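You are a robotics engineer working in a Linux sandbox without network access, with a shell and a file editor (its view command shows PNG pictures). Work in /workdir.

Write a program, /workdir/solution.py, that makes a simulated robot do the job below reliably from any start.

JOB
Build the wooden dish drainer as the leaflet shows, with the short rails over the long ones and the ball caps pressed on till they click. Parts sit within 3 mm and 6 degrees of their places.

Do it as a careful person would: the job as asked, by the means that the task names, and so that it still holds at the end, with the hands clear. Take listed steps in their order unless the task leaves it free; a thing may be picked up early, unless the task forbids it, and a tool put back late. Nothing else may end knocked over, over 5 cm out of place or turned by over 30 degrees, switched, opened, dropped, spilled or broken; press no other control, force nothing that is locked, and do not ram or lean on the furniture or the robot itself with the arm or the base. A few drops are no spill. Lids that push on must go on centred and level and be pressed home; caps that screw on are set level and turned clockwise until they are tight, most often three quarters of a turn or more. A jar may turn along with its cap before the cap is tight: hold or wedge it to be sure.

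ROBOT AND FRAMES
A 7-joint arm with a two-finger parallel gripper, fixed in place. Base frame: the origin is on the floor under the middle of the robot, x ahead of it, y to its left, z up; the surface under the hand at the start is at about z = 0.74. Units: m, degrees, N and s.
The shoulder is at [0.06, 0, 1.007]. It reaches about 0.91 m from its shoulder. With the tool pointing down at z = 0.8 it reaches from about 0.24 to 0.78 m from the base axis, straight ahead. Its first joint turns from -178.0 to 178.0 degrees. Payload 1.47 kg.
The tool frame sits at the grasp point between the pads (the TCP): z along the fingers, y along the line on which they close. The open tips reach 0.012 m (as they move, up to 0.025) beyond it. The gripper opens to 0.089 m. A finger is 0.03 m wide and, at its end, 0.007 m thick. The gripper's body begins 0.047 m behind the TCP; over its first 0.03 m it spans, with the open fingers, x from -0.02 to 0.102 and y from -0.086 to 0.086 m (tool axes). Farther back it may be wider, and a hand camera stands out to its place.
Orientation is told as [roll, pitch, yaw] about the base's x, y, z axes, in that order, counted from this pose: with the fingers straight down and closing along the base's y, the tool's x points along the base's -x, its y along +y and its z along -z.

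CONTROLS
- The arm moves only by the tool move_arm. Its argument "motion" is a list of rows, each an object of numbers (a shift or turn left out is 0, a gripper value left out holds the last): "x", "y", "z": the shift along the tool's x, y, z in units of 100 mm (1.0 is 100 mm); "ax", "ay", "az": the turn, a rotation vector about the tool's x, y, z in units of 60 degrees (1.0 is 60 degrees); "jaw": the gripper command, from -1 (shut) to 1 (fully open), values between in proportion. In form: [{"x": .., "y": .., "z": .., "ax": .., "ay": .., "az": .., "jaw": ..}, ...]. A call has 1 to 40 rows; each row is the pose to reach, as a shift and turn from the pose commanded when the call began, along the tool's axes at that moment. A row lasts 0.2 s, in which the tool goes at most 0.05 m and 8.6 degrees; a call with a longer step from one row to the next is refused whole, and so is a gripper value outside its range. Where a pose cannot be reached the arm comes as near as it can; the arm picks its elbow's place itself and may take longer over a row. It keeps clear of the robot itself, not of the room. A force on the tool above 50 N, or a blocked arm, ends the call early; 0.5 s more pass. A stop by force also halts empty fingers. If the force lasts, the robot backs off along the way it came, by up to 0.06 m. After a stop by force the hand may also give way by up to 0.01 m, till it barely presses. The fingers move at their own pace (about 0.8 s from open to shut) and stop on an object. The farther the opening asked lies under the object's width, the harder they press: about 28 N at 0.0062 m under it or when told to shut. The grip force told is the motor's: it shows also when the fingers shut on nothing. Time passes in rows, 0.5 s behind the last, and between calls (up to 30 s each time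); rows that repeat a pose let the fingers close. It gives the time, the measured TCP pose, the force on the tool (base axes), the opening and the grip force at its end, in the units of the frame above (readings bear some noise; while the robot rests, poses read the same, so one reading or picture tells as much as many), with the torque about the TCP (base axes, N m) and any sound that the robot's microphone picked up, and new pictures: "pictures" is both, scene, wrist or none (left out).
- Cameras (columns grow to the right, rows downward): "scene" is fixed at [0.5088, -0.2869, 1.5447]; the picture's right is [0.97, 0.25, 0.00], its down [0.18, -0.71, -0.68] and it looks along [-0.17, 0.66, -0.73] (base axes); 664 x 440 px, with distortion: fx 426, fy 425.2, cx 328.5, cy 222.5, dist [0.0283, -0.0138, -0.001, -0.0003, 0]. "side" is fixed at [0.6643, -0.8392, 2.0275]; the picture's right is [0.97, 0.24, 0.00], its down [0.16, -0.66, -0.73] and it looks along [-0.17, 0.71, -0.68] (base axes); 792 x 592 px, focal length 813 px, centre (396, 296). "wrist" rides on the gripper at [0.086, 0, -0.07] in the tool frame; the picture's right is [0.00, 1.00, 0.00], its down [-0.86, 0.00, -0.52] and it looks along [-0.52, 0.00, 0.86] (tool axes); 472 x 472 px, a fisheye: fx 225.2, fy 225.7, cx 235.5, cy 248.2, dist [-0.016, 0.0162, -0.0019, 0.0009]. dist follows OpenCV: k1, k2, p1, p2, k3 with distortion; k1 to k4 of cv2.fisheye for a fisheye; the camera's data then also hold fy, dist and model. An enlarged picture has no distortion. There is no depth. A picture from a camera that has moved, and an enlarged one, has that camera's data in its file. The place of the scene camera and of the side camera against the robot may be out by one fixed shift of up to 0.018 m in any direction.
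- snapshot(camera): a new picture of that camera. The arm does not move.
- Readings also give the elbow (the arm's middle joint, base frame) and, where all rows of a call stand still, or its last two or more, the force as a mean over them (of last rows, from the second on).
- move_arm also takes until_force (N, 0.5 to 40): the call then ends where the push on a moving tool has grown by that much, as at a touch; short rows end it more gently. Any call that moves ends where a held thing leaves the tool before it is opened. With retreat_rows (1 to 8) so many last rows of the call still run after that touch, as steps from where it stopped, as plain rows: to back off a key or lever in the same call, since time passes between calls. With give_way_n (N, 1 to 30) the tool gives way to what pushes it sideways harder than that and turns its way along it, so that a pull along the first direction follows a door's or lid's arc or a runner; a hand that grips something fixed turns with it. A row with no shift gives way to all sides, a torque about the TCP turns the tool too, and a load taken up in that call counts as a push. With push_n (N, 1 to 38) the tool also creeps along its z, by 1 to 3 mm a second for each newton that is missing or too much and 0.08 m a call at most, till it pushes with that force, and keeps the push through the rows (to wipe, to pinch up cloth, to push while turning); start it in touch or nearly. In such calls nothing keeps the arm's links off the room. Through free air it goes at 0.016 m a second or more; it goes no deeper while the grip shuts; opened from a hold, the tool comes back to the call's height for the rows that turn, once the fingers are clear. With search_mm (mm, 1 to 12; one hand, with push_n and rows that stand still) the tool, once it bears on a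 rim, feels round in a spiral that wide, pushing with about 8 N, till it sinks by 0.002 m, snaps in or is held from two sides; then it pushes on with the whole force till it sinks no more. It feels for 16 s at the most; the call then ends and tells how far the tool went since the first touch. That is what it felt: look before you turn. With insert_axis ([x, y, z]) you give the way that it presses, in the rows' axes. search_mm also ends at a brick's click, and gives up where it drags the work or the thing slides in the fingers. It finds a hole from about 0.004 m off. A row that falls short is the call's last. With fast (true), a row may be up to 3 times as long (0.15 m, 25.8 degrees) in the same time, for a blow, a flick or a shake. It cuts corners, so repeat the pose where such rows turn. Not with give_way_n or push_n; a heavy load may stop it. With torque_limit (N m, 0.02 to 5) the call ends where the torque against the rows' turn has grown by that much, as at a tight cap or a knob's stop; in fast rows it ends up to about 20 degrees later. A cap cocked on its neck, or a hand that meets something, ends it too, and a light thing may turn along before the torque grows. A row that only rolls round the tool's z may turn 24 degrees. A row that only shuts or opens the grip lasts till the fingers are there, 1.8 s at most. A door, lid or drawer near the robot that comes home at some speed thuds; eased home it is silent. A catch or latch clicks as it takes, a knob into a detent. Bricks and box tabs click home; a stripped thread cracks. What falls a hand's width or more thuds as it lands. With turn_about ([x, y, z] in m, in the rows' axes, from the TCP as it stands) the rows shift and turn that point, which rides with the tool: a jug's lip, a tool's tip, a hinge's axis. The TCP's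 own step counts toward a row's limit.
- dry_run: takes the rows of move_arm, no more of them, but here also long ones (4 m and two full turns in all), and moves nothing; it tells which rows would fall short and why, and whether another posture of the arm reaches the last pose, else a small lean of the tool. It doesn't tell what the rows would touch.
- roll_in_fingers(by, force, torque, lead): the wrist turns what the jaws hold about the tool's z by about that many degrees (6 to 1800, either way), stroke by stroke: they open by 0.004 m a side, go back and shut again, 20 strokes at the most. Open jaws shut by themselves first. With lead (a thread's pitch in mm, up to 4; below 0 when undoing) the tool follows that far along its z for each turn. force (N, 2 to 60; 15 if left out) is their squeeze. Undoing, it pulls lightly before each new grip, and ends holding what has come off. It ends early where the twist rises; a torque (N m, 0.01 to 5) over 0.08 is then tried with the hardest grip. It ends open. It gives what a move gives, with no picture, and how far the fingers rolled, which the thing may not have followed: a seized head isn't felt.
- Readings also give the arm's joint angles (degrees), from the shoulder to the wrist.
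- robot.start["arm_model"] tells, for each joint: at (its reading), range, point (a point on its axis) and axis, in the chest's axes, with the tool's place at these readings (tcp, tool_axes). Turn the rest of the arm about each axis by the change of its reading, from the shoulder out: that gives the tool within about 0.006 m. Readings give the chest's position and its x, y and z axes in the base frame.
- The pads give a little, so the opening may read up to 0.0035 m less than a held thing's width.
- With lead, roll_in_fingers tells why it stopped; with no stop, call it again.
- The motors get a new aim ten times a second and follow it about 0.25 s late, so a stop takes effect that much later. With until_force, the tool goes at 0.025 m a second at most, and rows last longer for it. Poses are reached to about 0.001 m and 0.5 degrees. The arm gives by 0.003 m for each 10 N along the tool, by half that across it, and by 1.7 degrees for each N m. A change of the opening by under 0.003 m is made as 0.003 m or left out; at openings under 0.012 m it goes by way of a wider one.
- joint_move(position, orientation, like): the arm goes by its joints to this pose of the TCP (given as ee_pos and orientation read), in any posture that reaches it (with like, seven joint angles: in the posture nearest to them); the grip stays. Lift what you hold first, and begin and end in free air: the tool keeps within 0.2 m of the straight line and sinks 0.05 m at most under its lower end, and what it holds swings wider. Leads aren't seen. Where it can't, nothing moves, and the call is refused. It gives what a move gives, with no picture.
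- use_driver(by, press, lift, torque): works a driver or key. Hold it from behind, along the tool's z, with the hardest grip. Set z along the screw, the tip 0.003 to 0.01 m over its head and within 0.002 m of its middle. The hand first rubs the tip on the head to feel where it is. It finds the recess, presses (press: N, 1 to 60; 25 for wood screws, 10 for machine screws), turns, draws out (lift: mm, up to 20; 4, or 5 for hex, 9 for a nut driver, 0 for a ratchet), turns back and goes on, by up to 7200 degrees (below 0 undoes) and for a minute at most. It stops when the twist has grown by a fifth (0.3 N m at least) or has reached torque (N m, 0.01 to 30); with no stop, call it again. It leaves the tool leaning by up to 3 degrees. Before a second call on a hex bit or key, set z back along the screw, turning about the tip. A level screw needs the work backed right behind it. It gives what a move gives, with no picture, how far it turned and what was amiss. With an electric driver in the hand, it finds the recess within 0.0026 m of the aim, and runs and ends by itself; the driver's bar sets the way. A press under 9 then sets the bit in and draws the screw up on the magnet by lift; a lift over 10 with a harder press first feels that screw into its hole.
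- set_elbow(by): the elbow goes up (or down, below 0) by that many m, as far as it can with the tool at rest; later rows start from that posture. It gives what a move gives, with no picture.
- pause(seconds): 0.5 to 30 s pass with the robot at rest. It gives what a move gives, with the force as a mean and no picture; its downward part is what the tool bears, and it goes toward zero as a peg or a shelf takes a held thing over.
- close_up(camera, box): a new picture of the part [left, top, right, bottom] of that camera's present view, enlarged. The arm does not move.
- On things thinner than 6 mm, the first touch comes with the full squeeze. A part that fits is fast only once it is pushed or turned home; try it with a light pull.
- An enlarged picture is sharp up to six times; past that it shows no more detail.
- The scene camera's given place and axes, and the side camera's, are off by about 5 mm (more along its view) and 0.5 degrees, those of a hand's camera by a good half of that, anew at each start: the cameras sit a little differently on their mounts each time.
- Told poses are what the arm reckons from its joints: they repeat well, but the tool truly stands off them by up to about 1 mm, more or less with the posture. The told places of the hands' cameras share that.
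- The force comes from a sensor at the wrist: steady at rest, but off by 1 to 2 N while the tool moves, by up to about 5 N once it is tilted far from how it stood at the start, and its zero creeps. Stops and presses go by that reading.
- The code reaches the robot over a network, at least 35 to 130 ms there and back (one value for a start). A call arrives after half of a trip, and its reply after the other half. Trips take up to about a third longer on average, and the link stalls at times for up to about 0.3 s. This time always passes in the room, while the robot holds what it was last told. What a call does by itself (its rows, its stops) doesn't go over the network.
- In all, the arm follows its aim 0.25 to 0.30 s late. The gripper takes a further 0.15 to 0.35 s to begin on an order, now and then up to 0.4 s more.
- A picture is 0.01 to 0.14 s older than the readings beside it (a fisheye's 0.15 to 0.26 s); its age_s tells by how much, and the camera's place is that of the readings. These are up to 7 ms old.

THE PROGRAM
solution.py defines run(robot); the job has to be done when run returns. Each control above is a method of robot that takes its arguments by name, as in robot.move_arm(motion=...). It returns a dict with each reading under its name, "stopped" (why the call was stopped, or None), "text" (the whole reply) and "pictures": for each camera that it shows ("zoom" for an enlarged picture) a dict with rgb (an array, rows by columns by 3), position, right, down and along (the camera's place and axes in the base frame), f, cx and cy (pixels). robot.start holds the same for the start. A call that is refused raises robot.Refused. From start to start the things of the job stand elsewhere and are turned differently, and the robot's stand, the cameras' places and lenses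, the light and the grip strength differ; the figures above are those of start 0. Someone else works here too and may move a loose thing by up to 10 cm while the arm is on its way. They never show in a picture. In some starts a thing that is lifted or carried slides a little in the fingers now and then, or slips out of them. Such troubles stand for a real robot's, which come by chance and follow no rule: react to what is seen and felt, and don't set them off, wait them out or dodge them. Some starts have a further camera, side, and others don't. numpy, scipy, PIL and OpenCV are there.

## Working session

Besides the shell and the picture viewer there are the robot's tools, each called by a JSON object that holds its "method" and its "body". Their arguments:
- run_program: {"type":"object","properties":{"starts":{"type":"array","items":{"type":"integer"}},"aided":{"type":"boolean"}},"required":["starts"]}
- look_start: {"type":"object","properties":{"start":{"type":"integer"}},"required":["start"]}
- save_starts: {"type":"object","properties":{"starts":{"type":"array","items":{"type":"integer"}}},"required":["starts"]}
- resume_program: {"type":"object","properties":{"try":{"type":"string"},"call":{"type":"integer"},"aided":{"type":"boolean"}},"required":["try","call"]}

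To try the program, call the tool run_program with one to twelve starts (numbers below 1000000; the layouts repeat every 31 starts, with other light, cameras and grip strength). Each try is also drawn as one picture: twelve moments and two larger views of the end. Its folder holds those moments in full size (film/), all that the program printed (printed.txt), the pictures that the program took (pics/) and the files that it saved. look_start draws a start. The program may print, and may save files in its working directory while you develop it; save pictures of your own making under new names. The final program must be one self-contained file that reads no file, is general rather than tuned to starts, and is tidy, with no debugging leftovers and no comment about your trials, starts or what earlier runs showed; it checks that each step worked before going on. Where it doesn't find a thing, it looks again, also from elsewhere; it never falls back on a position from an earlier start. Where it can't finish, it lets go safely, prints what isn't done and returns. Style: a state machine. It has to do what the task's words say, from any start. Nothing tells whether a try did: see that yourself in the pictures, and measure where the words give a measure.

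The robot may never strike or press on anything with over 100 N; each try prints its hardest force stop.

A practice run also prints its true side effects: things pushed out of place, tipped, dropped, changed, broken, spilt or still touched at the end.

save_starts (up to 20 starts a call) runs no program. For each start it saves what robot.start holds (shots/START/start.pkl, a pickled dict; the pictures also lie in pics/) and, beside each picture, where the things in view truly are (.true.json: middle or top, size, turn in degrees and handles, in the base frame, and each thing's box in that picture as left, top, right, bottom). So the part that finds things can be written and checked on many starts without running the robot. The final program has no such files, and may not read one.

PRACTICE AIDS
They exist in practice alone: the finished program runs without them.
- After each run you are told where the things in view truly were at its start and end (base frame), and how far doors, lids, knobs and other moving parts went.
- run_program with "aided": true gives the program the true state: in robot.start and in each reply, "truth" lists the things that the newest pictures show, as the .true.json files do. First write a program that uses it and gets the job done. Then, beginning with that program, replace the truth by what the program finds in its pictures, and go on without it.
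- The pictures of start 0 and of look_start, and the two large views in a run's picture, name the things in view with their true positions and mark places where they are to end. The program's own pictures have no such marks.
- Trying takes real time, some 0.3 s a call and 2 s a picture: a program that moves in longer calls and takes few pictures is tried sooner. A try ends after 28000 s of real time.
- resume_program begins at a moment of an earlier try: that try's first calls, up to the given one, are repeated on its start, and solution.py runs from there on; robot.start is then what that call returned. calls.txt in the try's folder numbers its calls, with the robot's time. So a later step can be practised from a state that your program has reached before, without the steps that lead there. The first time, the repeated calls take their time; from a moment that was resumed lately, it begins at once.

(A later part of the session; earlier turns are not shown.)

```bash
cd /workdir && cat dev/s8_job.py
```

```text
# ---------------------------------------------------------------- the job

class Job:
    """The state machine. Each state is a method that returns the next state, or None at the end."""

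    SETBACKS_PER_STEP, SHIFTS_PER_STEP, PRESSES_PER_CAP, INSPECTIONS, LOANS = 24, 30, 3, 3, 6

    def __init__(self, robot):
        self.robot = robot
        self.arm, self.world = Arm(robot), World()
        self.pilot = Pilot(self.arm, self.world)
        self.eyes = Eyes(robot, self.arm, self.world, self.pilot)
        self.seat = self.part = self.hold = self.rest = self.goal = None
        self.setbacks = self.shifts = self.misses = self.jams = self.presses = self.inspections = self.loans = 0
        self.is_board_checked = False
        self.last_seen, self.hunts = None, 0
        self.trouble, self.dead_ends, self.flaws = "", [], []

    def run(self):
        state = self.find_board
        while state:
            dbg('==', state.__name__, self.part and self.part.kind.name, self.arm.reply['time_s'], self.arm.joints)
            try:
                state = state()
            except (Setback, self.robot.Refused, ValueError, IndexError, cv2.error) as error:
                dbg('SETBACK', repr(error), '' if isinstance(error, Setback) else traceback.format_exc())
                self.trouble = str(error)
                self.setbacks += 1
                excess = self.setbacks - self.SETBACKS_PER_STEP
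                state = self.recover if excess <= 0 else self.give_up if excess <= 2 else self.report

    # -- getting to know the table

    def find_board(self):
        """Finds the board in the first pictures, or else by looking round, and confirms it from above."""
        arm, board = self.arm, self.world.board
        heading = bearing(arm.pose.p - arm.shoulder)
        if self.setbacks:
            heading = (0, 50, -50, 100, -100)[(self.setbacks - 1) % 5]
            arm.jump(arm.overlook(heading))
            views = [self.eyes.wide()]
        else:
            views = [View(picture, np.zeros(6)) for picture in self.robot.start["pictures"].values()]
        found = [search_flat([view], BOARD_EDGES, BOARD_TOP, arm.shoulder + 0.3 * level(heading), 0.65,
                             np.arange(0, 360, 3), 0.004)[0] for view in views]
        guess = max(found, key=lambda option: option[0])[1]
        arm.jump(arm.overlook(bearing(guess.p - arm.shoulder), 0.38))
        arm.run([arm.aim] * 2)
        score, fit = self.eyes.find_base(board, [self.eyes.wide()], guess.p, 0.12)
        if score < 0.4:
            raise Setback("the board is not in sight")
        board.pose = fit.pose
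        return self.survey

    def survey(self):
        """Calibrates the camera on the board and maps the leaflet, the trays and the loose parts."""
        world, eyes = self.world, self.eyes
        middle = world.board.pose.p
        heading = bearing(middle - self.arm.shoulder)
        views = []
        for side in (0, 38, -38):
            self.pilot.travel(self.arm.overlook(heading + side + 9 * np.sin(2 * self.setbacks)))
            views.append(eyes.wide())
        world.leaflet = eyes.find_leaflet(views)
        near = []
        for twist, lean in ((-80, 0), (80, 0), (0, 14)):
            self.pilot.travel(eyes.aimed_at(middle, twist, lean, 0.27))
            near += eyes.look(0.01, world.board.pose([(x, y, 0) for x, y in CORNER_HOLES]))
        eyes.calibrate(views + near)
        world.leaflet = eyes.find_leaflet(views)
        dbg('fix', eyes.fix, world.board.pose.p, world.board.pose.yaw)
        if not eyes.track(world.board, near):
            raise Setback("the board has moved")
        for tray in (world.peg_tray, world.rail_tray):
            score, fit = eyes.find_base(tray, views, middle, 0.5)
            if score < 0.3 or fit.share < 0.3:
                raise Setback(f"the {tray.name} is not in sight")
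            tray.pose = fit.pose
        world.stock()

        views += near[::2]
        pot = Part(POT, world.peg_tray.pose @ Pose(TRAY_POT), status=ROUGH)
        pot.pose = eyes.search(pot, views[:3], pot.middle, 0.06, 1)[0].pose
        world.parts.append(pot)
        dbg('pot', pot.pose.p, pot.tilt, dbg_truth('pot', pot.middle))
        world.parts += [Part(CAP, CAP.pose_at(ball, Z), status=ROUGH) for ball in eyes.balls(views, middle, 0.55)[:4]]
        return self.choose

    def choose(self):
        """Takes up the leaflet's next step."""
        if self.part and self.part.seat and self.part.kind is CAP and not self.part.is_pressed:
            return self.press_cap
        seat = next(iter(self.world.empty_seats()), None)
        if seat is None:
            return self.inspect
        if seat is not self.seat:
            self.seat, self.part = seat, None
            self.setbacks = self.shifts = self.misses = self.jams = self.presses = 0
            self.dead_ends, self.pilot.used_spots, self.pilot.tight_spots, self.arm.clicked = [], [], [], False
        if self.part is None or self.part.seat:
            loose = [part for part in self.world.parts if part.kind is seat.kind and not part.seat]
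            if loose:
                self.part = min(loose, key=lambda part: np.linalg.norm(part.middle - self.world.board.pose.p))
            else:
                self.part = Part(seat.kind, self.world.peg_tray.pose)
                self.world.parts.append(self.part)
                self.lose(self.part.pose)
        return {KNOWN: self.approach, ROUGH: self.study, LOST: self.hunt}[self.part.status]

    # -- finding a part

    def lose(self, pose):
        """Notes that the part has to be searched for."""
        part = self.part
        part.pose, part.status, part.seat = pose, LOST, None
        if self.last_seen is None:
            self.last_seen, self.hunts = at_height(part.middle, TRAY_TOP + 0.02), 0

    def look_round(self, centre, distance, closely=False):
        """Views of a place from three sides. They also show whether the board, or the part's tray, has moved."""
        views = self.eyes.circle(centre, distance, self.part, closely)
        for base in self.world.bases:
            if base in (self.world.board, self.part.base):
                self.eyes.track(base, views)
        return views

    def hunt(self):
        """Searches for a part that was dropped or moved: where it was last seen, and by turns all round there."""
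        part, eyes = self.part, self.eyes
        centre = self.last_seen + 0.17 * level(137.0 * self.hunts) * (self.hunts > 1 and self.hunts % 4 != 1)
        self.hunts += 1
        views = self.look_round(centre, 0.26)
        found = eyes.candidates(part, views, centre)
        dbg('hunt', centre, [(round(g.merit, 2), type(g.kind).__name__, g.middle.round(3)) for g in sorted(found, key=lambda g: -g.merit)[:4]])
        if not found:
            raise Setback(f"a {part.kind.name} cannot be found")

        def promise(guess):
            return guess.merit - 0.15 * sum(np.linalg.norm(guess.middle - point) < 0.03 for point in self.dead_ends)

        _, part.kind, part.pose = max(found, key=promise)
        part.status = ROUGH
        return self.study

    def study(self):
        """Looks closely at a part from three sides, to learn just how it stands or lies."""
        part, eyes = self.part, self.eyes
        views = self.look_round(part.middle, 0.16 if part.kind is CAP else 0.22, closely=True)
        guess = eyes.measure(part, views)
        if guess is None:
            self.dead_ends.append(part.middle)
            self.lose(part.pose)
            raise Setback(f"a {part.kind.name} is not where it was")
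        part.kind, part.pose, part.status, self.last_seen = guess.kind, guess.pose, KNOWN, None
        part.seat = self.world.seat_under(part)
        part.base = self.world.board if part.seat else None
        return self.choose

    # -- handling a part

    def approach(self):
        """Chooses a grasp, goes over it and checks the part's place from there."""
        part, kind = self.part, self.part.kind
        plan = self.pilot.plan(part, self.world.board.pose @ self.seat.pose)
        is_stuck = plan.hold is None or self.misses >= 3
        if self.pilot.load and (not is_stuck or self.shifts >= 20):
            return self.return_peg
        if (is_stuck or plan.rest) and self.shifts >= self.SHIFTS_PER_STEP:
            self.trouble = f"a {kind.name} cannot be brought into a good hold"
            return self.withdraw
        if is_stuck:
            return self.push
        self.pilot.width, self.rest = plan.width, plan.rest
        dbg('shift' if self.rest else 'hold', plan.cost, self.arm.polar(plan.hold), plan.opening)
        self.misses += 1
        self.pilot.travel(plan.hold, plan.opening)
        views = self.eyes.look(kind.width, *part.ends())
        frame = Pose(part.middle)
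        spread = [3, 3, 0, 0, 0, 0 if kind.is_round and part.tilt < 1 else 2]
        fit = self.eyes.fit_part(part, views, spread, (0.005, 0.002, 0.001), frame)
        dbg_fit('approach', part, views, fit)
        if fit.share < 0.3:
            part.status = ROUGH
            raise Setback(f"a {kind.name} is not where it was")
        self.hold, part.pose = fit.pose @ part.pose.inverse() @ plan.hold, fit.pose
        return self.pick

    def push(self):
        """Pushes or drags a part that lies too tight to be taken out into the open.

        A peg serves as a stick where the fingers do not reach, as for a cap within the rails.
        """
        arm, pilot, part = self.arm, self.pilot, self.part
        may_borrow = not pilot.load and self.loans < self.LOANS
        is_caged = part.kind is CAP and self.world.is_over_board(part.middle)
        stroke = None if may_borrow and is_caged else pilot.plan_push(part)
        self.shifts, self.misses, part.status = self.shifts + 1, 0, ROUGH
        if stroke is None and (may_borrow or pilot.load):
            return self.borrow_peg if may_borrow else self.return_peg
        if stroke is None:
            raise Setback(f"a {part.kind.name} lies where the hand cannot get at it")
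        lead, end, shift, is_on_top = stroke
        pilot.tight_spots.append(part.middle)
        dbg('PUSH', is_on_top, self.world.board.pose.inverse()(part.middle) * 1000, shift @ self.world.board.pose.R * 1000, arm.polar(end))
        pilot.travel(lead[0])
        arm.grip(0)
        met = any(arm.line(pose, 0.005, rest=2, until_force=5) for pose in lead)
        if not met and is_on_top:
            idle, way = arm.force, at_height(end.p - lead[-1].p, 0.0)
            arm.line(lead[-1].shifted(-0.008 * Z), 0.002, until_force=2)
            arm.line(arm.aim.shifted(way), 0.003, push_n=3, until_force=16, insert_axis=(-arm.aim.R[2]).tolist())
            dbg('   pushed', arm.reply['stopped'], (arm.pose.p - end.p) * 1000, arm.force - idle)
            arm.ease(idle)
        elif not met:
            arm.line(end, 0.005, rest=1, until_force=6)
            dbg('   pushed', str(arm.reply['stopped'])[:20], (arm.pose.p - end.p) * 1000, arm.force)
            shift = shift + (arm.pose.p - end.p) * [1, 1, 0]
            arm.line(lead[-1], 0.008)
        if pilot.load:
            arm.line(lead[0], 0.008)
            pilot.check_load()
        if met:
            raise Setback(f"the hand met something on its way to a {part.kind.name}")
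        part.pose, part.base = part.pose.shifted(shift), None
        pilot.rise()
        return self.study

    def borrow_peg(self):
        """Draws a peg out of the board. Its seat stays reckoned as filled while it is in the hand."""
        self.loans += 1
        loan = self.pilot.plan_loan(self.part)
        if loan is None:
            raise Setback(f"a {self.part.kind.name} lies where the hand cannot get at it")
        peg, hold = loan
        self.pilot.width = PEG.width
        self.pilot.travel(hold, PEG.opening)
        self.take(peg, hold)
        return self.push

    def return_peg(self):
        """Makes the borrowed peg the part in hand again, so that it is seated before anything else."""
        self.part, self.rest, self.jams = self.pilot.load, None, 0
        self.seat, self.part.seat = self.part.seat, None
        return self.carry

    def take(self, part, hold):
        """Comes down on a part, shuts the fingers, checks their opening and lifts."""
        arm, pilot = self.arm, self.pilot
        arm.line(Pose(at_height(hold.p, arm.aim.p[2] - 0.005), hold.R), 0.005)
        stopped = arm.line(hold, 0.005, rest=1, until_force=6)
        dbg('down', stopped, (arm.pose.p - hold.p) * 1000, arm.force)
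        if stopped and arm.pose.p[2] - hold.p[2] > 0.002:
            raise Setback(f"the hand met something on its way to a {part.kind.name}")
        grip = arm.pose.inverse() @ part.pose
        arm.grip(0)
        dbg('shut', arm.gap, arm.force)
        if not pilot.holds():
            arm.grip(max(arm.gap, pilot.width) + 0.005)
            raise Setback(f"the fingers missed a {part.kind.name}")
        pilot.load, pilot.grip = part, grip.shifted(-grip(part.kind.middle)[1] * Y)
        part.base, part.status, self.misses = None, KNOWN, 0
        pilot.rise(0.03)

    def pick(self):
        """Takes the part. If that fails, it has to be looked at again."""
        self.part.status = ROUGH
        self.take(self.part, self.hold)
        return self.set_down if self.rest else self.carry

    def set_down(self):
        """Puts the load on a free spot, from where it can be taken in a better way."""
        arm, part = self.arm, self.part
        self.pilot.travel(self.rest)
        self.shifts += 1
        arm.line(self.rest.shifted(-0.006 * Z), 0.003, until_force=3)
        dbg('rest', str(arm.reply['stopped'])[:20], (arm.pose.p - self.rest.p) * 1000, arm.force)
        self.pilot.let_go()
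        self.pilot.used_spots.append(part.middle)
        part.status = ROUGH
        self.pilot.rise()
        return self.study

    def carry(self):
        """Brings the load over its seat. A cap stops a little short of it, so that it does not hide its pin."""
        goal = self.pilot.placing_pose(self.world.board.pose @ self.seat.pose)
        if goal is None:
            self.rest = self.pilot.plan_rest()
            raise Setback(f"a {self.part.kind.name} cannot be brought to its place as it is held")
        dbg('goal', self.arm.polar(goal))
        standoff = 0.025 * Z - 0.018 * level(goal.yaw) if self.part.kind is CAP else 0.012 * Z
        self.pilot.travel(goal.shifted(self.seat.entry * Z + standoff))
        return self.align

    def align(self):
        """Measures the board and the load in the same pictures."""
        arm, part, kind, seat, board = self.arm, self.part, self.part.kind, self.seat, self.world.board
        part.pose, before = arm.pose @ self.pilot.grip, board.pose
        groups = part.ends()
        if kind.is_round:
            groups = [[part.pose.p, (board.pose @ seat.pose)(seat.entry * Z)], [part.pose(kind.height * Z)]]
        views = self.eyes.look(kind.width, *groups)
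        is_confirmed, self.is_board_checked = self.is_board_checked, False
        if not self.eyes.track(board, views) and not is_confirmed:
            return self.check_board
        if before.gap_to(board.pose)[0] > 0.008:
            return self.carry
        self.pilot.grip = arm.pose.inverse() @ self.eyes.fit_load(views).pose
        target = self.eyes.target(seat, views)
        if not self.pilot.is_ready(target):
            return self.carry
        self.goal = self.pilot.aligned(target)
        arm.line(Pose(at_height(self.goal.p, arm.aim.p[2] - 0.002), self.goal.R), 0.005)
        return self.feel_in if kind in (CAP, POT) else self.insert

    def check_board(self):
        """Looks for the board from three sides."""
        board = self.world.board
        if not self.eyes.track(board, self.eyes.circle(board.pose.p, 0.27)):
            raise Setback("the board is not where it was")
        self.is_board_checked = True
        return self.carry

    def lower(self, aside, force):
        """Lowers the load by feel, a little aside from its goal. Returns what the force read in free air."""
        arm, goal = self.arm, self.goal.shifted(aside)
        arm.line(goal.shifted((self.seat.entry + 0.003) * Z), 0.004, rest=2)
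        arm.resync()
        idle = arm.force
        arm.line(goal.shifted(-0.008 * Z), 0.003, until_force=force)
        dbg('in', str(arm.reply['stopped'])[:20], (arm.pose.p - self.goal.p) * 1000, arm.force - idle)
        return idle

    def height(self):
        """How far the load is above its seat."""
        self.pilot.check_load()
        return self.arm.pose.p[2] - self.goal.p[2]

    def has_entered(self):
        return self.height() < self.seat.entry - self.seat.lead_in

    def insert(self):
        """Lowers the load. If it catches on the rim, it is pressed lightly and left to find its way."""
        arm = self.arm
        idle = self.lower(np.zeros(3), 5)
        if self.height() > 0.003:
            arm.press(9, 8, give_way_n=1.5)
            dbg('PRESS', arm.reply['stopped'], (arm.pose.p - self.goal.p) * 1000, arm.force - idle)
            arm.ease(idle)
        if self.jams and not self.has_entered():
            arm.press(8, 3, search_mm=4)
            dbg('SEARCH', arm.reply['stopped'], (arm.pose.p - self.goal.p) * 1000, arm.force - idle)
            arm.ease(idle)
        return self.release

    def feel_in(self):
        """Tries the load lightly at spots round the one where it sank most.

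        A press would swivel a cap in the fingers, and would not guide the pot. The first spot lies a little inward,
        since the arm yields outward as it bears on something.
        """
        inward, stride = bearing(self.arm.shoulder - self.goal.p), 0.0006 if self.part.kind is CAP else 0.0012
        aside, tries = 0.0004 * level(inward), []
        while len(tries) < 12 and not self.has_entered():
            self.lower(aside, 4)
            tries.append((self.height(), aside))
            aside = min(tries, key=lambda tried: tried[0])[1] + stride * level(inward + 137.5 * len(tries))
        return self.release

    def release(self):
        """Lets go of a part that has gone in, and checks how it sits. A cap is checked by touch, as it is pressed."""
        part, board = self.part, self.world.board
        if not self.has_entered():
            self.jams += 1
            raise Setback(f"a {part.kind.name} does not go in")
        felt_home = abs(self.height()) < 0.0025
        self.pilot.let_go()
        part.pose, part.status = board.pose @ self.seat.pose, ROUGH
        self.pilot.rise()
        part.base = board
        if part.kind is not CAP:
            views = self.eyes.look(0.03, *part.ends())
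            self.eyes.track(board, views)
            shares = [guess.merit for guess in self.eyes.socketed(part, views, part.middle, 0.005)]
            dbg('seated', part.kind.name, *shares)
            if max(shares, default=0) < 0.35 or not felt_home:
                return self.study
        part.seat, part.status = self.seat, KNOWN
        return self.choose

    def press_cap(self):
        """Presses on a cap with the shut fingers till it clicks. One that has caught on its pin is taken off again."""
        arm, cap = self.arm, self.part
        tool = self.pilot.pressing_pose(cap)
        self.pilot.travel(tool)
        arm.grip(0)
        arm.line(tool.shifted(0.011 * Z), 0.005, rest=2)
        idle = arm.force
        arm.line(tool.shifted(-0.008 * Z), 0.002, until_force=3)
        dbg('touch', (arm.pose.p - tool.p) * 1000, arm.clicked)
        height = arm.pose.p[2] - tool.p[2]
        if height < -0.005:
            self.lose(cap.pose)
            raise Setback("a ball cap is not felt on its post")
        if height > 0.002:
            cap.pose, cap.seat, cap.status = cap.pose.shifted(height * Z), None, ROUGH
            raise Setback("a ball cap has caught on its pin")
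        arm.press(22, 10)
        if not arm.clicked:
            arm.press(34, 10)
        dbg('CLICK', arm.clicked, (arm.pose.p - tool.p) * 1000, arm.force - idle)
        arm.ease(idle)
        self.pilot.rise()
        self.presses += 1
        cap.is_pressed = arm.clicked or self.presses >= self.PRESSES_PER_CAP
        if cap.is_pressed and not arm.clicked:
            self.flaws.append("a ball cap did not click")
        return self.choose

    # -- setbacks and the end

    def recover(self):
        """Gets the hand into free air, finds out whether it still has its load, and takes up the step again."""
        arm, pilot = self.arm, self.pilot
        arm.wait(1.0)
        if pilot.load and not pilot.holds():
            self.part, self.last_seen, pilot.load = pilot.load, None, None
            self.lose(arm.pose @ pilot.grip)
            arm.wait(2.0)
        arm.resync()
        pilot.rise()
        if not self.world.parts:
            return self.find_board
        if pilot.load is None or pilot.load is not self.part:
            return self.choose
        if self.jams >= 3:
            self.rest, self.jams = pilot.plan_rest(), 1
        return self.set_down if self.rest else self.carry

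    def inspect(self):
        """Looks the finished drainer over from three sides, and goes back to a peg or pot that is out of place."""
        world = self.world
        self.inspections += 1
        views = self.eyes.circle(world.board.pose(0.05 * Z), 0.27)
        self.eyes.track(world.board, views)
        astray = [part for part in world.parts if part.seat and self.eyes.is_astray(part, views)]
        unpinned = [part for part in astray if part.kind in (PEG, POT)]
        if unpinned and self.inspections < self.INSPECTIONS:
            for part in unpinned:
                part.seat, part.status = None, ROUGH
            return self.choose
        self.flaws += [f"a {part.kind.name} seems out of place" for part in astray]
        return self.withdraw

    def give_up(self):
        """Sets down what the hand holds: on a free spot if there is a way to one, or else straight below."""
        arm, pilot = self.arm, self.pilot
        arm.wait(1.0)
        arm.resync()
        if pilot.load:
            with suppress(Setback):
                pilot.rise()
                pilot.travel(pilot.plan_rest() or arm.aim)
            arm.line(arm.aim.shifted(-0.2 * Z), 0.005, until_force=3)
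            pilot.let_go()
        pilot.rise()
        return self.withdraw

    def withdraw(self):
        """Takes the open hand well clear of the table."""
        self.pilot.travel(self.arm.overlook(bearing(self.arm.pose.p - self.arm.shoulder), 0.34), FULL_GAP)
        return self.report

    def report(self):
        """Says what is done and what is not."""
        missing = [seat.kind.name for seat in self.world.empty_seats()]
        if missing:
            counts = ", ".join(f"{missing.count(name)} x {name}" for name in dict.fromkeys(missing))
            self.flaws.append(f"{counts} still to be fitted ({self.trouble})")
        print(f"Not done: {'; '.join(self.flaws)}." if self.flaws else "The dish drainer is built.")


def run(robot):
    Job(robot).run()
```

```bash
cd /workdir && python3 - <<'E'
import itertools
L=[l.split() for l in open('runs/058_start247/calls.txt')]
out=[]
for k,g in itertools.groupby(L[455:],key=lambda l:l[3]):
    g=list(g); out.append(f"{g[0][0]}:{k[:5]}x{len(g)}")
print(' '.join(out))
E
cat dev/s7_eyes.py; cat dev/show.sh; ls runs/058_start247/pics | sed -n '560,712p' | tr '\n' ' '
```

```text
456:move_x6 462:set_ex1 463:move_x1 464:snapsx1 465:move_x1 466:snapsx1 467:move_x1 468:snapsx1 469:move_x1 470:snapsx1 471:closex1 472:move_x1 473:snapsx1 474:closex1 475:move_x1 476:snapsx1 477:closex1 478:move_x1 479:snapsx1 480:closex1 481:pausex1 482:move_x1 483:set_ex1 484:move_x1 485:snapsx1 486:closex1 487:move_x1 488:snapsx1 489:closex1 490:move_x1 491:snapsx1 492:closex1 493:move_x1 494:snapsx1 495:closex1 496:move_x8 504:set_ex1 505:move_x1 506:snapsx1 507:closex1 508:move_x1 509:snapsx1 510:closex1 511:set_ex1 512:move_x1 513:snapsx1 514:closex1 515:move_x1 516:snapsx1 517:closex1 518:move_x8 526:set_ex1 527:move_x1 528:snapsx1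 529:closex1 530:move_x2 532:snapsx1 533:closex1 534:set_ex1 535:move_x1 536:snapsx1 537:closex1 538:move_x1 539:snapsx1 540:closex1 541:move_x8 549:set_ex1 550:move_x1 551:snapsx1 552:closex1 553:move_x1 554:snapsx1 555:closex1 556:set_ex1 557:move_x1 558:snapsx1 559:closex1 560:pausex1 561:move_x1 562:set_ex1 563:move_x1 564:snapsx1 565:set_ex1 566:move_x1 567:snapsx1 568:set_ex1 569:move_x1 570:snapsx1 571:move_x1 572:snapsx1 573:closex1 574:move_x1 575:snapsx1 576:closex1 577:move_x1 578:snapsx1 579:closex1 580:set_ex1 581:move_x1 582:snapsx1 583:closex1 584:move_x5 589:snapsx1 590:closex2 592:move_x15 607:snapsx1 608:closex1 609:move_x1 610:snapsx1 611:closex1 612:move_x1 613:snapsx1 614:closex1 615:pausex1 616:move_x2 618:snapsx1 619:move_x1 620:snapsx1 621:move_x1 622:snapsx1 623:move_x1 624:snapsx1 625:closex1 626:move_x1 627:snapsx1 628:closex1 629:move_x2 631:snapsx1 632:closex1 633:pausex1 634:move_x2 636:snapsx1 637:move_x1 638:snapsx1 639:move_x1 640:snapsx1 641:move_x1 642:snapsx1 643:closex1 644:move_x1 645:snapsx1 646:closex1 647:move_x1 648:snapsx1 649:closex1 650:pausex1 651:move_x2 653:snapsx1 654:move_x1 655:snapsx1 656:move_x1 657:snapsx1 658:move_x1 659:snapsx1 660:closex1 661:move_x1 662:snapsx1 663:closex1 664:move_x1 665:snapsx1 666:closex1 667:set_ex1 668:move_x1 669:snapsx1 670:closex1 671:pausex1 672:move_x1 673:set_ex1 674:move_x1 675:snapsx1 676:closex1 677:set_ex1 678:move_x1 679:snapsx1 680:closex1 681:move_x1 682:snapsx1 683:closex1 684:pausex1 685:move_x2 687:snapsx1 688:move_x1 689:snapsx1 690:set_ex1 691:move_x1 692:snapsx1 693:move_x1 694:snapsx1 695:closex1 696:move_x1 697:snapsx1 698:closex1 699:move_x1 700:snapsx1 701:closex1 702:set_ex1 703:move_x1 704:snapsx1 705:closex1 706:pausex1 707:move_x1 708:set_ex1 709:move_x1 710:snapsx1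 711:closex1 712:set_ex1 713:move_x1 714:snapsx1 715:closex1 716:move_x2 718:snapsx1 719:closex1 720:set_ex1 721:move_x1 722:snapsx1 723:closex1 724:pausex1 725:move_x2 727:snapsx1 728:closex1 729:move_x1 730:snapsx1 731:closex1 732:move_x2 734:snapsx1 735:closex1 736:move_x7 743:snapsx1 744:closex1 745:move_x1 746:snapsx1 747:closex1 748:move_x1 749:snapsx1 750:closex1 751:pausex1 752:move_x2 754:snapsx1 755:move_x1 756:snapsx1 757:move_x1 758:snapsx1 759:move_x1 760:snapsx1 761:closex1 762:move_x1 763:snapsx1 764:closex1 765:move_x1 766:snapsx1 767:closex1 768:pausex1 769:move_x2 771:snapsx1 772:move_x1 773:snapsx1 774:move_x1 775:snapsx1 776:move_x1 777:snapsx1 778:closex1 779:move_x1 780:snapsx1 781:closex1 782:move_x1 783:snapsx1 784:closex1 785:move_x1 786:snapsx1 787:closex1 788:move_x5 793:snapsx1 794:closex2 796:move_x5 801:snapsx1 802:closex1 803:move_x1 804:snapsx1 805:move_x1 806:snapsx1 807:set_ex1 808:move_x1 809:snapsx1 810:move_x1 811:snapsx1 812:closex1 813:move_x1 814:snapsx1 815:closex1 816:move_x1 817:snapsx1 818:closex1 819:move_x1 820:snapsx1 821:closex1 822:pausex1 823:move_x2 825:snapsx1 826:closex1 827:move_x1 828:snapsx1 829:closex1 830:set_ex1 831:move_x1 832:snapsx1 833:closex1 834:move_x1 835:snapsx1 836:move_x1 837:snapsx1 838:move_x2 840:snapsx1 841:set_ex1 842:move_x1 843:snapsx1 844:closex1 845:move_x1 846:snapsx1 847:closex1 848:move_x1 849:snapsx1 850:closex1 851:move_x1 852:snapsx1 853:move_x1 854:snapsx1 855:move_x1 856:snapsx1 857:move_x1


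# ---------------------------------------------------------------- searching for loose parts

class Clues:
    """What a view shows that the known things do not explain: edge directions, green and dark spots."""

    CHANNELS = np.array([[0.33, 2, -1], [0.33, 0, 2], [0.33, -2, -1]], np.float32)

    def __init__(self, view, low_solids, decoys):
        self.view = view
        smooth = cv2.GaussianBlur(view.rgb, (0, 0), 0.8)
        dy, dx = np.gradient(np.log(smooth + 12) @ self.CHANNELS, axis=(0, 1))
        xx, yy, xy = (np.sum(product, -1) for product in (dx * dx, dy * dy, dx * dy))
        scale = xx + yy + 0.01 ** 2 + cv2.GaussianBlur(np.minimum(xx + yy, 0.05 ** 2), (0, 0), 4)

        red, green, blue = np.moveaxis(smooth, -1, 0)
        self.green = np.clip(((green - np.maximum(red, blue)) / (green + 20) - 0.02) / 0.1, 0, 1)
        self.green[self._cover(decoys) > 0] = np.nan

        covered = self._cover(view.screens[len(low_solids):])
        wires = np.vstack([box.wires(150) for box in low_solids])
        wires = wires[view.inside(view.project(wires)) & ~view.hidden(wires)]
        for pixel, size in zip(view.project(wires), view.pixel_size(wires)):
            cv2.circle(covered, pixel.round().astype(int).tolist(), min(3, 1 + round(0.001 / size)), 1, -1)
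        self.field = np.dstack([xx - yy, 2 * xy]) * ((1 - covered) / scale)[..., None]

        slopes = np.gradient(cv2.GaussianBlur(np.log(smooth.mean(-1) + 12), (0, 0), 2))
        (yy, xy), (_, xx) = (np.gradient(slope) for slope in slopes)
        self.spots = np.clip(20 * (xx + yy - np.hypot(xx - yy, 2 * xy)), 0, 1)
        self.heights = self._heights(view.screens)

    def _heights(self, boxes):
        """For each pixel, how high above the table its ray meets the first of some boxes."""
        view = self.view
        pixels = np.stack(np.meshgrid(np.arange(0, view.width, 2), np.arange(0, view.height, 2)), -1) + 0.5
        ground = view.on_plane(pixels, TABLE)
        shares = np.min([box.entry(view.eye, ground) for box in boxes], 0)
        return ((1 - shares) * (view.eye[2] - TABLE)).astype(np.float32).repeat(2, 0).repeat(2, 1)

    def _cover(self, boxes):
        """The pixels that show any of some boxes."""
        return cv2.dilate((self._heights(boxes) > 0.002).astype(np.uint8), np.ones((3, 3)))

    def spot_match(self, points, blur):
        """From 0 to 1: how well the picture shows dark spots at `points`, if these are in front of the known things."""
        pixels = self.view.project(points)
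        spots = np.minimum(1, cv2.GaussianBlur(self.spots, (0, 0), 1.5 * blur) * np.hypot(1, blur))
        in_front = points[..., 2] - TABLE > self.view.lookup(pixels, self.heights) + 0.003
        return np.where(in_front, self.view.lookup(pixels, spots), 0)

    def edge_match(self, points, tangents, blur):
        """From -1 to 1: how well the picture shows edges along `tangents` at `points`, give or take `blur` pixels."""
        field = cv2.GaussianBlur(self.field, (0, 0), blur) * np.hypot(1, blur / 1.5)
        field /= np.maximum(1, np.linalg.norm(field, axis=-1, keepdims=True))
        pixels = self.view.project(points)
        dx, dy = np.moveaxis(unit(self.view.project(points + 0.002 * tangents) - pixels), -1, 0)
        found = np.nan_to_num(self.view.lookup(pixels, field.astype(np.float32)))
        return found[..., 0] * (dy * dy - dx * dx) - found[..., 1] * 2 * dx * dy

    def greenness(self, points):
        return self.view.lookup(self.view.project(points), self.green)


class Guess(namedtuple("Guess", "merit kind pose")):
    """One way in which a part may stand or lie."""

    @property
    def middle(self):
        return self.pose(self.kind.middle)


class Search:
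    """Finds a part in whatever way it stands or lies, by scoring many placements and refining the best."""

    STAGES = ((1.0, 400), (1.0, 200), (0.75, 100), (0.5, 50), (0.35, 30), (0.2, 20), (0.1, 12))
    BLANK = 0.25

    def __init__(self, kind, clues, floor, decks, tops, rng):
        self.kind, self.clues, self.floor, self.decks, self.tops, self.rng = kind, clues, floor, decks, tops, rng

    def score(self, middles, axes, blur):
        total = 0
        for clue in self.clues:
            points, tangents, weights = self.kind.outline(middles, axes, clue.view.eye)
            play = blur / clue.view.pixel_size(middles.mean(0))
            match = clue.edge_match(points, tangents, play)
            total += self.BLANK + np.sum(weights * np.where(weights < 0, match.clip(0), match - self.BLANK), 1)
            inside = middles[:, None] + np.linspace(-0.35, 0.35, 4)[:, None] * self.kind.length * axes[:, None]
            total += 0.4 * (np.nan_to_num(clue.greenness(inside)).mean(1) - 0.5) * self.kind.is_green
            if not self.kind.is_round:
                holes = middles[:, None] + np.array(self.kind.holes)[:, None] * axes[:, None] + self.kind.mouth * Z
                total += 0.3 * (clue.spot_match(holes, play).mean(1) - 0.2)
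        afloat = middles[:, 2] - self.kind.resting_height(self.tops, middles, axes)
        return total / len(self.clues) - 5 * np.clip(afloat - 0.005, 0, 1)

    def run(self, centre, spread):
        """The best guesses within about `spread` of `centre`, best first."""
        kind, rng = self.kind, self.rng
        blur, count = (0.0008, 12000) if kind is CAP else (0.002, 60000)
        middles = centre + rng.normal(size=(count, 3)) * spread * rng.uniform(0.05, 1.3, (count, 1))
        axes = kind.likely_axes(rng, count)
        if kind is not CAP:
            heights = [kind.resting_height(relief, middles, axes) for relief in (self.floor, self.decks, self.tops)]
            middles[:, 2] = np.choose(rng.choice(3, count, p=(0.55, 0.3, 0.15)), heights)
        if not kind.is_round:
            hung = self._holes(centre, spread, count) - kind.mouth * Z + kind.holes[0] * axes
            is_taken = (rng.random(count) < 0.7) & (np.linalg.norm((hung - centre)[:, :2], axis=1) < 3 * spread)
            middles[is_taken] = hung[is_taken]
        for fineness, keep in self.STAGES:
            scores = self.score(middles, axes, blur * fineness)
            order = np.argsort(0.02 * np.linalg.norm((middles - centre)[:, :2], axis=1) / max(spread, 0.03) - scores)
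            kept = self._distinct(middles, axes, order[:6000], keep, max(0.004, spread / np.sqrt(keep)))
            found = [Guess(scores[i], kind, kind.pose_at(middles[i], axes[i])) for i in kept[:12]]
            middles, axes = self._scatter(middles[kept], axes[kept], blur * fineness)
        return sorted(found, key=lambda guess: -guess.merit)

    def _holes(self, centre, spread, count):
        """Points where a rail may have a hole, drawn from those at which the views agree best on a dark spot."""
        half = self.kind.length / 2 + 2 * spread
        points = at_height(centre, TABLE) + self.rng.uniform([-half, -half, 0.008], [half, half, 0.135], (500000, 3))
        order = np.argsort(-sum(clue.spot_match(points, 0.5) for clue in self.clues))
        return points[order[(500 * self.rng.random(count) ** 2).astype(int)]]

    def _distinct(self, middles, axes, order, count, apart):
        """The first `count` placements in `order` that differ by more than `apart`; a slide lengthwise counts less."""
        kind, kept = self.kind, []
        while len(order) and len(kept) < count:
            kept.append(order[0])
            axis, shifts = axes[order[0]], middles[order] - middles[order[0]]
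            cosines = np.abs(axes[order] @ axis) if kind.is_reversible else axes[order] @ axis
            swings = kind.length / 2 * np.arccos(cosines.clip(-1, 1))
            order = order[np.linalg.norm(shifts - 0.7 * np.outer(shifts @ axis, axis), axis=1) + swings > apart]
        return kept

    def _scatter(self, middles, axes, blur):
        """Copies of placements, all but the first of each shaken a little."""
        kind, rng, copies = self.kind, self.rng, 6000 // len(middles)
        middles, axes = np.repeat(middles, copies, 0), np.repeat(axes, copies, 0)
        shake = rng.random((len(middles), 1)) * blur
        shake[::copies] = 0
        slide = axes * rng.normal(size=shake.shape) * kind.length * 45
        middles = middles + shake * (1.5 * rng.normal(size=middles.shape) + slide)
        axes = unit(axes + shake * rng.normal(size=axes.shape) * 3 / kind.length)
        axes[(rng.random(len(axes)) < 0.1) & (shake[:, 0] > 0)] *= -1
        if kind is not CAP:
            middles[:, 2] = np.maximum(middles[:, 2], kind.resting_height(self.floor, middles, axes) - 0.002)
        return middles, axes


def find_balls(clues, points):
    """Those of some points that are the middles of green balls, clearest first."""
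    points = points[np.any([np.nan_to_num(clue.greenness(points)) > 0.4 for clue in clues], 0)]
    total, weight, found = np.zeros(len(points)), 0.0, []
    for clue in clues if len(points) else ():
        sight = unit(points - clue.view.eye)
        across = unit(np.cross(sight, X))
        ring = level(np.arange(0, 360, 36.0))[:, :2] @ np.stack([across, np.cross(sight, across)], 1)
        inner, outer = (clue.greenness(points[:, None] + radius * ring) for radius in (0.0095, 0.018))
        inner[clue.view.hidden(points[:, None] + 0.0095 * (ring - sight[:, None]))] = np.nan
        trust = np.isfinite(inner).mean(1) ** 2 * np.minimum(1, 0.0025 / clue.view.pixel_size(points)) ** 2
        inner = np.nansum(inner, 1) / np.isfinite(inner).sum(1).clip(1)
        total, weight = total + trust * (inner - np.nan_to_num(outer).mean(1)), weight + trust
    scores = total / (weight + 0.25)
    for i in np.argsort(-scores):
        if scores[i] > 0.4 and all(np.linalg.norm(points[i] - other) > 0.023 for other in found):
            found.append(points[i])
            dbg('ball', points[i], scores[i])
    return found


# ---------------------------------------------------------------- looking

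class Eyes:
    """Takes pictures with the wrist camera and measures things in them."""

    def __init__(self, robot, arm, world, pilot):
        self.robot, self.arm, self.world, self.pilot = robot, arm, world, pilot
        self.fix = np.zeros(6)
        self.mount = arm.pose.inverse() @ View(robot.start["pictures"]["wrist"], self.fix).told
        self.rng = pilot.rng

    def screen(self, views, *sought):
        """Tells views what stands in their way, leaving out the parts that are being looked for."""
        solids = self.world.solids(self.pilot.load, *sought)
        for view in views:
            view.screens = solids + (view.hand if self.pilot.load in sought else view.hand + view.load)
        return views

    @staticmethod
    def unscreen(views):
        """Makes views forget what stands on the table."""
        for view in views:
            view.screens = view.hand + view.load
        return views

    def _view(self, picture):
        view = View(picture, self.fix)
        boxes = [box.moved(self.arm.pose) for box in self.pilot.carried_boxes()]
        count = len(hand_boxes(0.0))
< truncated lines 202-234 >
...], [140, 35, 1, 30, 25], (400, 5))
        for twist, lean, further, above, aside in samples:
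            pose = self.aimed_at(target, twist, lean, distance + 0.15 * further ** 2, above, aside)
            eye = pose(self.mount.p)
            apart = min([angle_between(eye - target, view.eye - target) for view in earlier], default=60)
            cost = (max(0, 60 - apart) ** 2 / 500 + 1.5 * further ** 2 + np.hypot(above, aside) / 40
                    + max(0, 30 - angle_between(eye - target, Z)) / 30 + self.arm.aim.gap_to(pose)[1] / 120)
            if cost < best and self.arm.posture(pose).easy and relief.headroom(pose(cloud)) > pilot.HEADROOM:
                load = [box.moved(pose) for box in pilot.load_boxes()]
                cost += 8 * np.mean(np.any([box.hides(eye, rim) for box in screens + load], 0))
                if cost < best:
                    best, choice = cost, pose
        return choice

    def circle(self, target, distance, sought=None, closely=False):
        """Wide views of a target from three sides; if `closely`, each is followed by close views of `sought`."""
        views = []
        for _ in range(3):
            self.pilot.travel(self.vantage(target, views, distance, sought), None if self.pilot.load else FULL_GAP)
            wide = self.wide()
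            views.append(wide)
            if closely:
                views += [self.close(wide, points, 0.015) for points in self.spot(sought, wide)]
        return views

    def spot(self, part, wide):
        """The points of a part to enlarge. A ball is first looked up in the wide view, as it may have rolled."""
        balls = self.balls([wide], part.middle, 0.03, part) if part.kind is CAP else []
        if balls:
            part.pose = CAP.pose_at(balls[0], Z)
        return part.ends()

    def calibrate(self, views):
        """Finds how the camera really sits on the hand, from views of the board from several sides."""
        for reach in (0.006, 0.003, 0.0015):
            board, sightings = self.world.board.pose, []
            for view in views:
                _, seen, points = observe_edges(view, place_edges(BOARD_EDGES, board), reach)
                noise = 2000 * np.maximum(view.pixel_size(points[seen]) * 0.3, reach / 8)
                sightings.append((view.told, BOARD_EDGES[seen], unit(points[seen] - view.eye) @ view.pose.R, noise))

            def moved_board(values):
                return board.nudged(np.array([values[6], values[7], 0, 0, 0, values[8]]))

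            def errors(values):
                found = [values[:6] / [3, 3, 3, 0.3, 0.3, 0.3]]
                for told, edges, rays, noise in sightings:
                    camera, placed = told.nudged(values[:6]), place_edges(edges, moved_board(values))
                    found.append(edge_errors(camera.p, rays @ camera.R.T, placed) / noise)
                return np.concatenate(found)

            values = least_squares(errors, np.r_[self.fix, 0, 0, 0], loss="soft_l1").x
            self.fix, self.world.board.pose = values[:6], moved_board(values)
            for view in views:
                view.pose = view.told.nudged(self.fix)

    def find_leaflet(self, views):
        """Where the leaflet stands behind the board. Several depths are tried: a printed line looks like its foot."""
        middle = self.world.board.pose.p
        heading = bearing(middle - self.arm.shoulder)
        rough = search_flat(self.unscreen(views), LEAFLET_EDGES, LEAFLET_FOOT, middle + 0.22 * level(heading), 0.25,
                            heading + np.arange(-150, -29, 3), 0.005, tint=(0, 0, 1))[0][1]
        fits = [Fit(lambda eye: LEAFLET_EDGES, rough @ Pose(depth * Y), views, [6, 6, 0, 0, 0, 2],
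                    (0.008, 0.004, 0.002)) for depth in (-0.012, -0.006, 0.0, 0.006)]
        dbg('leaflet', [(fit.support, fit.pose.p.round(4)) for fit in fits])
        return max(fits, key=lambda fit: fit.support).pose

    def find_base(self, base, views, centre, half, yaws=range(0, 360, 3)):
        """Searches for the board or a tray. Returns the search's score and the fit of the best place."""
        edges = self.world.edges(base)
        score, pose = search_flat(self.unscreen(views), edges, base.top, centre, half, yaws, 0.004)[0]
        fit = Fit(lambda eye: edges, pose, views, [8, 8, 0, 0, 0, 3], (0.008, 0.003, 0.0015))
        dbg('found', base.name, score, fit.share, fit.pose.p, fit.pose.yaw)
        return score, fit

    def track(self, base, views):
        """Brings the pose of the board or a tray up to date. False if the views speak against it being there."""
        views = [view for view in views if np.linalg.norm((view.eye - base.pose.p)[:2]) < 0.33]
        if not views:
            return True
        edges = self.world.edges(base)
        sought = [part for part in self.world.parts if part.base is base and base is not self.world.board]
        fit = Fit(lambda eye: edges, base.pose, self.screen(views, *sought), [1, 1, 0, 0, 0, 0.2], (0.002, 0.001))
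        if fit.in_sight < 60:
            return True
        rivals = [Fit(lambda eye: edges, base.pose, views, [8, 8, 0, 0, 0, 3], (0.005, 0.002, 0.001))]
        if rivals[0].share < 0.33:
            rivals.append(self.find_base(base, views, base.pose.p, 0.13, base.pose.yaw + np.arange(-60, 61, 3))[1])
        for rival in rivals:
            if rival.share > 0.22 and rival.support > max(50, 1.25 * fit.support + 10):
                fit = rival
        dbg(base.name, (base.pose.inverse() @ fit.pose).p * 1000, wrap(fit.pose.yaw - base.pose.yaw), fit.support, fit.share)
        if fit.share > 0.22:
            self.world.move(base, fit.pose)
        return fit.share > 0.22

    def fit_part(self, part, views, spread, reaches, frame=None, start=None):
        return Fit(part.kind.edges, start or part.pose, self.screen(views, part), spread, reaches, frame)

    def is_astray(self, part, views):
        """Whether views speak against a part being in its seat."""
        fit = self.fit_part(part, views, [1, 1, 2, 1, 1, 0], (0.003, 0.0015))
        dbg('final', part.kind.name, fit.change, fit.support, fit.share, dbg_truth(part.kind.name, fit.pose(part.kind.middle)))
        return fit.in_sight > 30 and (fit.share < 0.25 or np.hypot(*fit.change[:2]) > 3 or fit.change[2] > 3)

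    def fit_load(self, views):
        """How the load sits in the hand: as it was taken, unless a slide explains the pictures clearly better."""
        part, tool = self.pilot.load, self.arm.pose
        part.pose = tool @ self.pilot.grip
        stayed = self.fit_part(part, views, [0.5, 0.5, 0.5, 0.3, 0.3, 0.3], (0.0015, 0.0008), tool)
        swing = 0 if part.kind is CAP else 0.45 / part.kind.length
        slides = {(x, 0, z, 0, pitch, 0) for z in (0, 4, 8)
                  for x, pitch in ((0, 0), (4, 0), (-4, 0), (0, swing), (0, -swing))}
        slid = max((self.fit_part(part, views, [2, 0.5, 2, 0.3, swing / 2, 0.3], (0.003, 0.0015, 0.0008), tool,
                                  tool.nudged(np.array(slide)) @ self.pilot.grip) for slide in slides),
                   key=lambda fit: fit.support)
        dbg_fit('stayed', part, views, stayed)
        has_slid = slid.support > 1.15 * stayed.support + 4 and slid.share > 1.15 * stayed.share
        if has_slid:
            dbg_fit('SLID', part, views, slid)
        return slid if has_slid else stayed

    def target(self, seat, views):
        """Where a seat is. The pot's follows the rim of the recess, and a cap's the tip of its pin."""
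        pose = self.world.board.pose @ seat.pose
        if seat.kind is POT:
            fit = Fit(lambda eye: RECESS_EDGES, pose, self.screen(views), [2, 2, 0, 0, 0, 0], (0.003, 0.002, 0.001))
            dbg('recess', fit.change, fit.support, fit.share)
            if fit.share > 0.4:
                pose = fit.pose
        if seat.kind is CAP:
            post = min((part for part in self.world.parts if part.kind is POST),
                       key=lambda part: np.linalg.norm(part.middle - pose.p))
            fit = self.fit_part(post, views, [0.5, 0.5, 0, 1, 1, 0], (0.002, 0.001, 0.0006))
            dbg_fit('pin', post, views, fit)
            if fit.share > 0.25:
                pose = Pose(at_height(fit.pose(POST.height * Z), pose.p[2]), pose.R)
        return pose

    def clues(self, views, *sought):
        low, decoys = self.world.low_solids(), self.world.decoys(*sought)
        return [Clues(view, low, decoys + view.hand) for view in self.screen(views, *sought)]

    def search(self, part, views, centre, spread, count):
        """The `count` best guesses, for each stance, at how a part lies near `centre`."""
        scene = self.clues(views, part), self.world.floor(), self.world.decks(), self.world.relief(part), self.rng
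        return [guess for kind in part.kind.stances() for guess in Search(kind, *scene).run(centre, spread)[:count]]

    def socketed(self, part, views, centre, radius):
        """Guesses that a part sits in one of the sockets within `radius` of `centre`."""
        kind = part.kind.stances()[0]
        spread, reaches = [0.5, 0.5, 0.3, 0.5, 0.5 if kind.is_round else 0.1, 0], (0.002, 0.001)
        if kind is CAP:
            spread, reaches = [0.7, 0.7, 2, 2, 2, 0], (0.003, 0.001)
        fits = [(Fit(kind.edges, pose, self.screen(views, part), spread, reaches), pose)
                for pose in self.world.sockets(kind, centre, radius)]
        return [Guess(fit.share * (fit.change[2] < 2), kind, pose) for fit, pose in fits]

    def candidates(self, part, views, centre):
        """Guesses at where wide views show a lost part."""
        if part.kind is CAP:
            balls = self.balls(views, centre, 0.4, part)
            return [Guess(-np.linalg.norm(ball - centre), CAP, CAP.pose_at(ball, Z)) for ball in balls]
        spread = [3, 3, 3, 3, 3, 0 if part.kind.is_round else 2]
        return ([Guess(merit + 0.5 * Fit(kind.edges, pose, views, spread, (0.003, 0.0015)).share, kind, pose)
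                 for merit, kind, pose in self.search(part, views, centre, 0.07, 12) if merit > 0.2]
                + [guess for guess in self.socketed(part, views, centre, 0.08) if guess.merit > 0.3])

    def measure(self, part, views):
        """Just how a roughly known part stands or lies, as a guess; None if it is not there."""
        is_cap = part.kind is CAP
        searched = [view for view in self.screen(views, part) if (view.model is None) == is_cap]
        swing = 8 if is_cap else 3
        spread, reaches = [3, 3, 3, swing, swing, 0 if part.kind.is_round else 2], (0.003, 0.0015, 0.001)[is_cap:]
        fits = [(guess, Fit(guess.kind.edges, guess.pose, views, spread, reaches, Pose(guess.middle, guess.pose.R)))
                for guess in self.search(part, searched, part.middle, 0.004 if is_cap else 0.02, 4)]
        (merit, kind, _), fit = max(fits, key=lambda option: option[0].merit + 0.5 * option[1].share)
        dbg('measure', type(kind).__name__, [(round(float(g.merit), 2), round(f.share, 2)) for g, f in fits])
        dbg_fit('study', Part(kind, part.pose), views[1::2] if kind.is_round else views[::3], fit)
        for guess in self.socketed(part, views, part.middle, 0.015):
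            dbg('socket', guess.merit)
            if guess.merit > max(0.28, 0.85 * fit.share):
                return guess
        if merit < 0.3 or fit.share < (0.3 if kind.is_round else 0.4):
            return None
        middle, axis = fit.pose(kind.middle), fit.pose.R @ kind.axis
        axis = -axis if kind.is_reversible and axis[2] < 0 else axis
        is_upright = kind.is_round and angle_between(axis, Z) < (8 if is_cap else 2)
        return Guess(merit, kind, kind.pose_at(middle, Z if is_upright else axis))

    def balls(self, views, centre, half, *sought):
        """The middles of the ball caps within `half` of `centre`: on the ground, on a fitted rail or on a pin."""
        points = ground_grid(centre, half, 0.0, 0.003).reshape(-1, 3)
        points[:, 2] = self.world.floor().ground(points) + CAP.width / 2
        perched = [pose(CAP.middle) for pose in self.world.sockets(CAP, centre, half)]
        for rail in self.world.fitted_rails():
            top = rail.pose(ground_grid(np.zeros(3), rail.kind.length / 2, rail.kind.height, 0.003).reshape(-1, 3))
            top = top[(rail.boxes()[0].distance(top) < 0.001) & np.all(np.abs(top - centre)[:, :2] < half, 1)]
            perched.append(top + CAP.width / 2 * Z)
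        return find_balls(self.clues(views, *sought), np.vstack([points] + perched))
#!/bin/bash
# usage: dev/show.sh run pattern [lines] : condensed debug log from the first match on
grep -A${3:-400} -m1 -E "$2" /workdir/runs/$1/debug.txt | grep -v -E '^(ball|==|board|goal|down None|   pic|approach|   state)' | sed -e 's/stopped in row \([0-9]*\): the force on[a-z ;,'"'"']*/stop\1 /' | cut -c1-150
757_zoom.png 760_wrist.json 760_wrist.png 761_zoom.json 761_zoom.png 766_wrist.json 766_wrist.png 767_zoom.json 767_zoom.png 770_wrist.json 770_wrist.png 771_zoom.json 771_zoom.png 775_wrist.json 775_wrist.png 776_zoom.json 776_zoom.png 779_wrist.json 779_wrist.png 780_zoom.json 780_zoom.png 784_wrist.json 784_wrist.png 785_zoom.json 785_zoom.png 787_wrist.json 787_wrist.png 788_zoom.json 788_zoom.png 791_wrist.json 791_wrist.png 792_zoom.json 792_zoom.png 800_wrist.json 800_wrist.png 801_zoom.json 801_zoom.png 803_wrist.json 803_wrist.png 804_zoom.json 804_zoom.png 807_wrist.json 807_wrist.png 808_zoom.json 808_zoom.png 812_wrist.json 812_wrist.png 814_wrist.json 814_wrist.png 816_wrist.json 816_wrist.png 818_wrist.json 818_wrist.png 819_zoom.json 819_zoom.png 821_wrist.json 821_wrist.png 822_zoom.json 822_zoom.png 824_wrist.json 824_wrist.png 825_zoom.json 825_zoom.png 829_wrist.json 829_wrist.png 831_wrist.json 831_wrist.png 833_wrist.json 833_wrist.png 836_wrist.json 836_wrist.png 837_zoom.json 837_zoom.png 839_wrist.json 839_wrist.png 840_zoom.json 840_zoom.png 842_wrist.json 842_wrist.png 843_zoom.json 843_zoom.png 845_wrist.json 845_wrist.png 846_zoom.json 846_zoom.png 852_wrist.json 852_wrist.png 853_zoom.json 853_zoom.png 854_zoom.json 854_zoom.png 860_wrist.json 860_wrist.png 861_zoom.json 861_zoom.png 863_wrist.json 863_wrist.png 865_wrist.json 865_wrist.png 868_wrist.json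 868_wrist.png 870_wrist.json 870_wrist.png 871_zoom.json 871_zoom.png 873_wrist.json 873_wrist.png 874_zoom.json 874_zoom.png 876_wrist.json 876_wrist.png 877_zoom.json 877_zoom.png 880_wrist.json 880_wrist.png 881_zoom.json 881_zoom.png 885_wrist.json 885_wrist.png 886_zoom.json 886_zoom.png 888_wrist.json 888_wrist.png 889_zoom.json 889_zoom.png 892_wrist.json 892_wrist.png 893_zoom.json 893_zoom.png 895_wrist.json 895_wrist.png 897_wrist.json 897_wrist.png 900_wrist.json 900_wrist.png 903_wrist.json 903_wrist.png 904_zoom.json 904_zoom.png 906_wrist.json 906_wrist.png 907_zoom.json 907_zoom.png 909_wrist.json 909_wrist.png 910_zoom.json 910_zoom.png 912_wrist.json 912_wrist.png 914_wrist.json 914_wrist.png 916_wrist.json 916_wrist.png 
```

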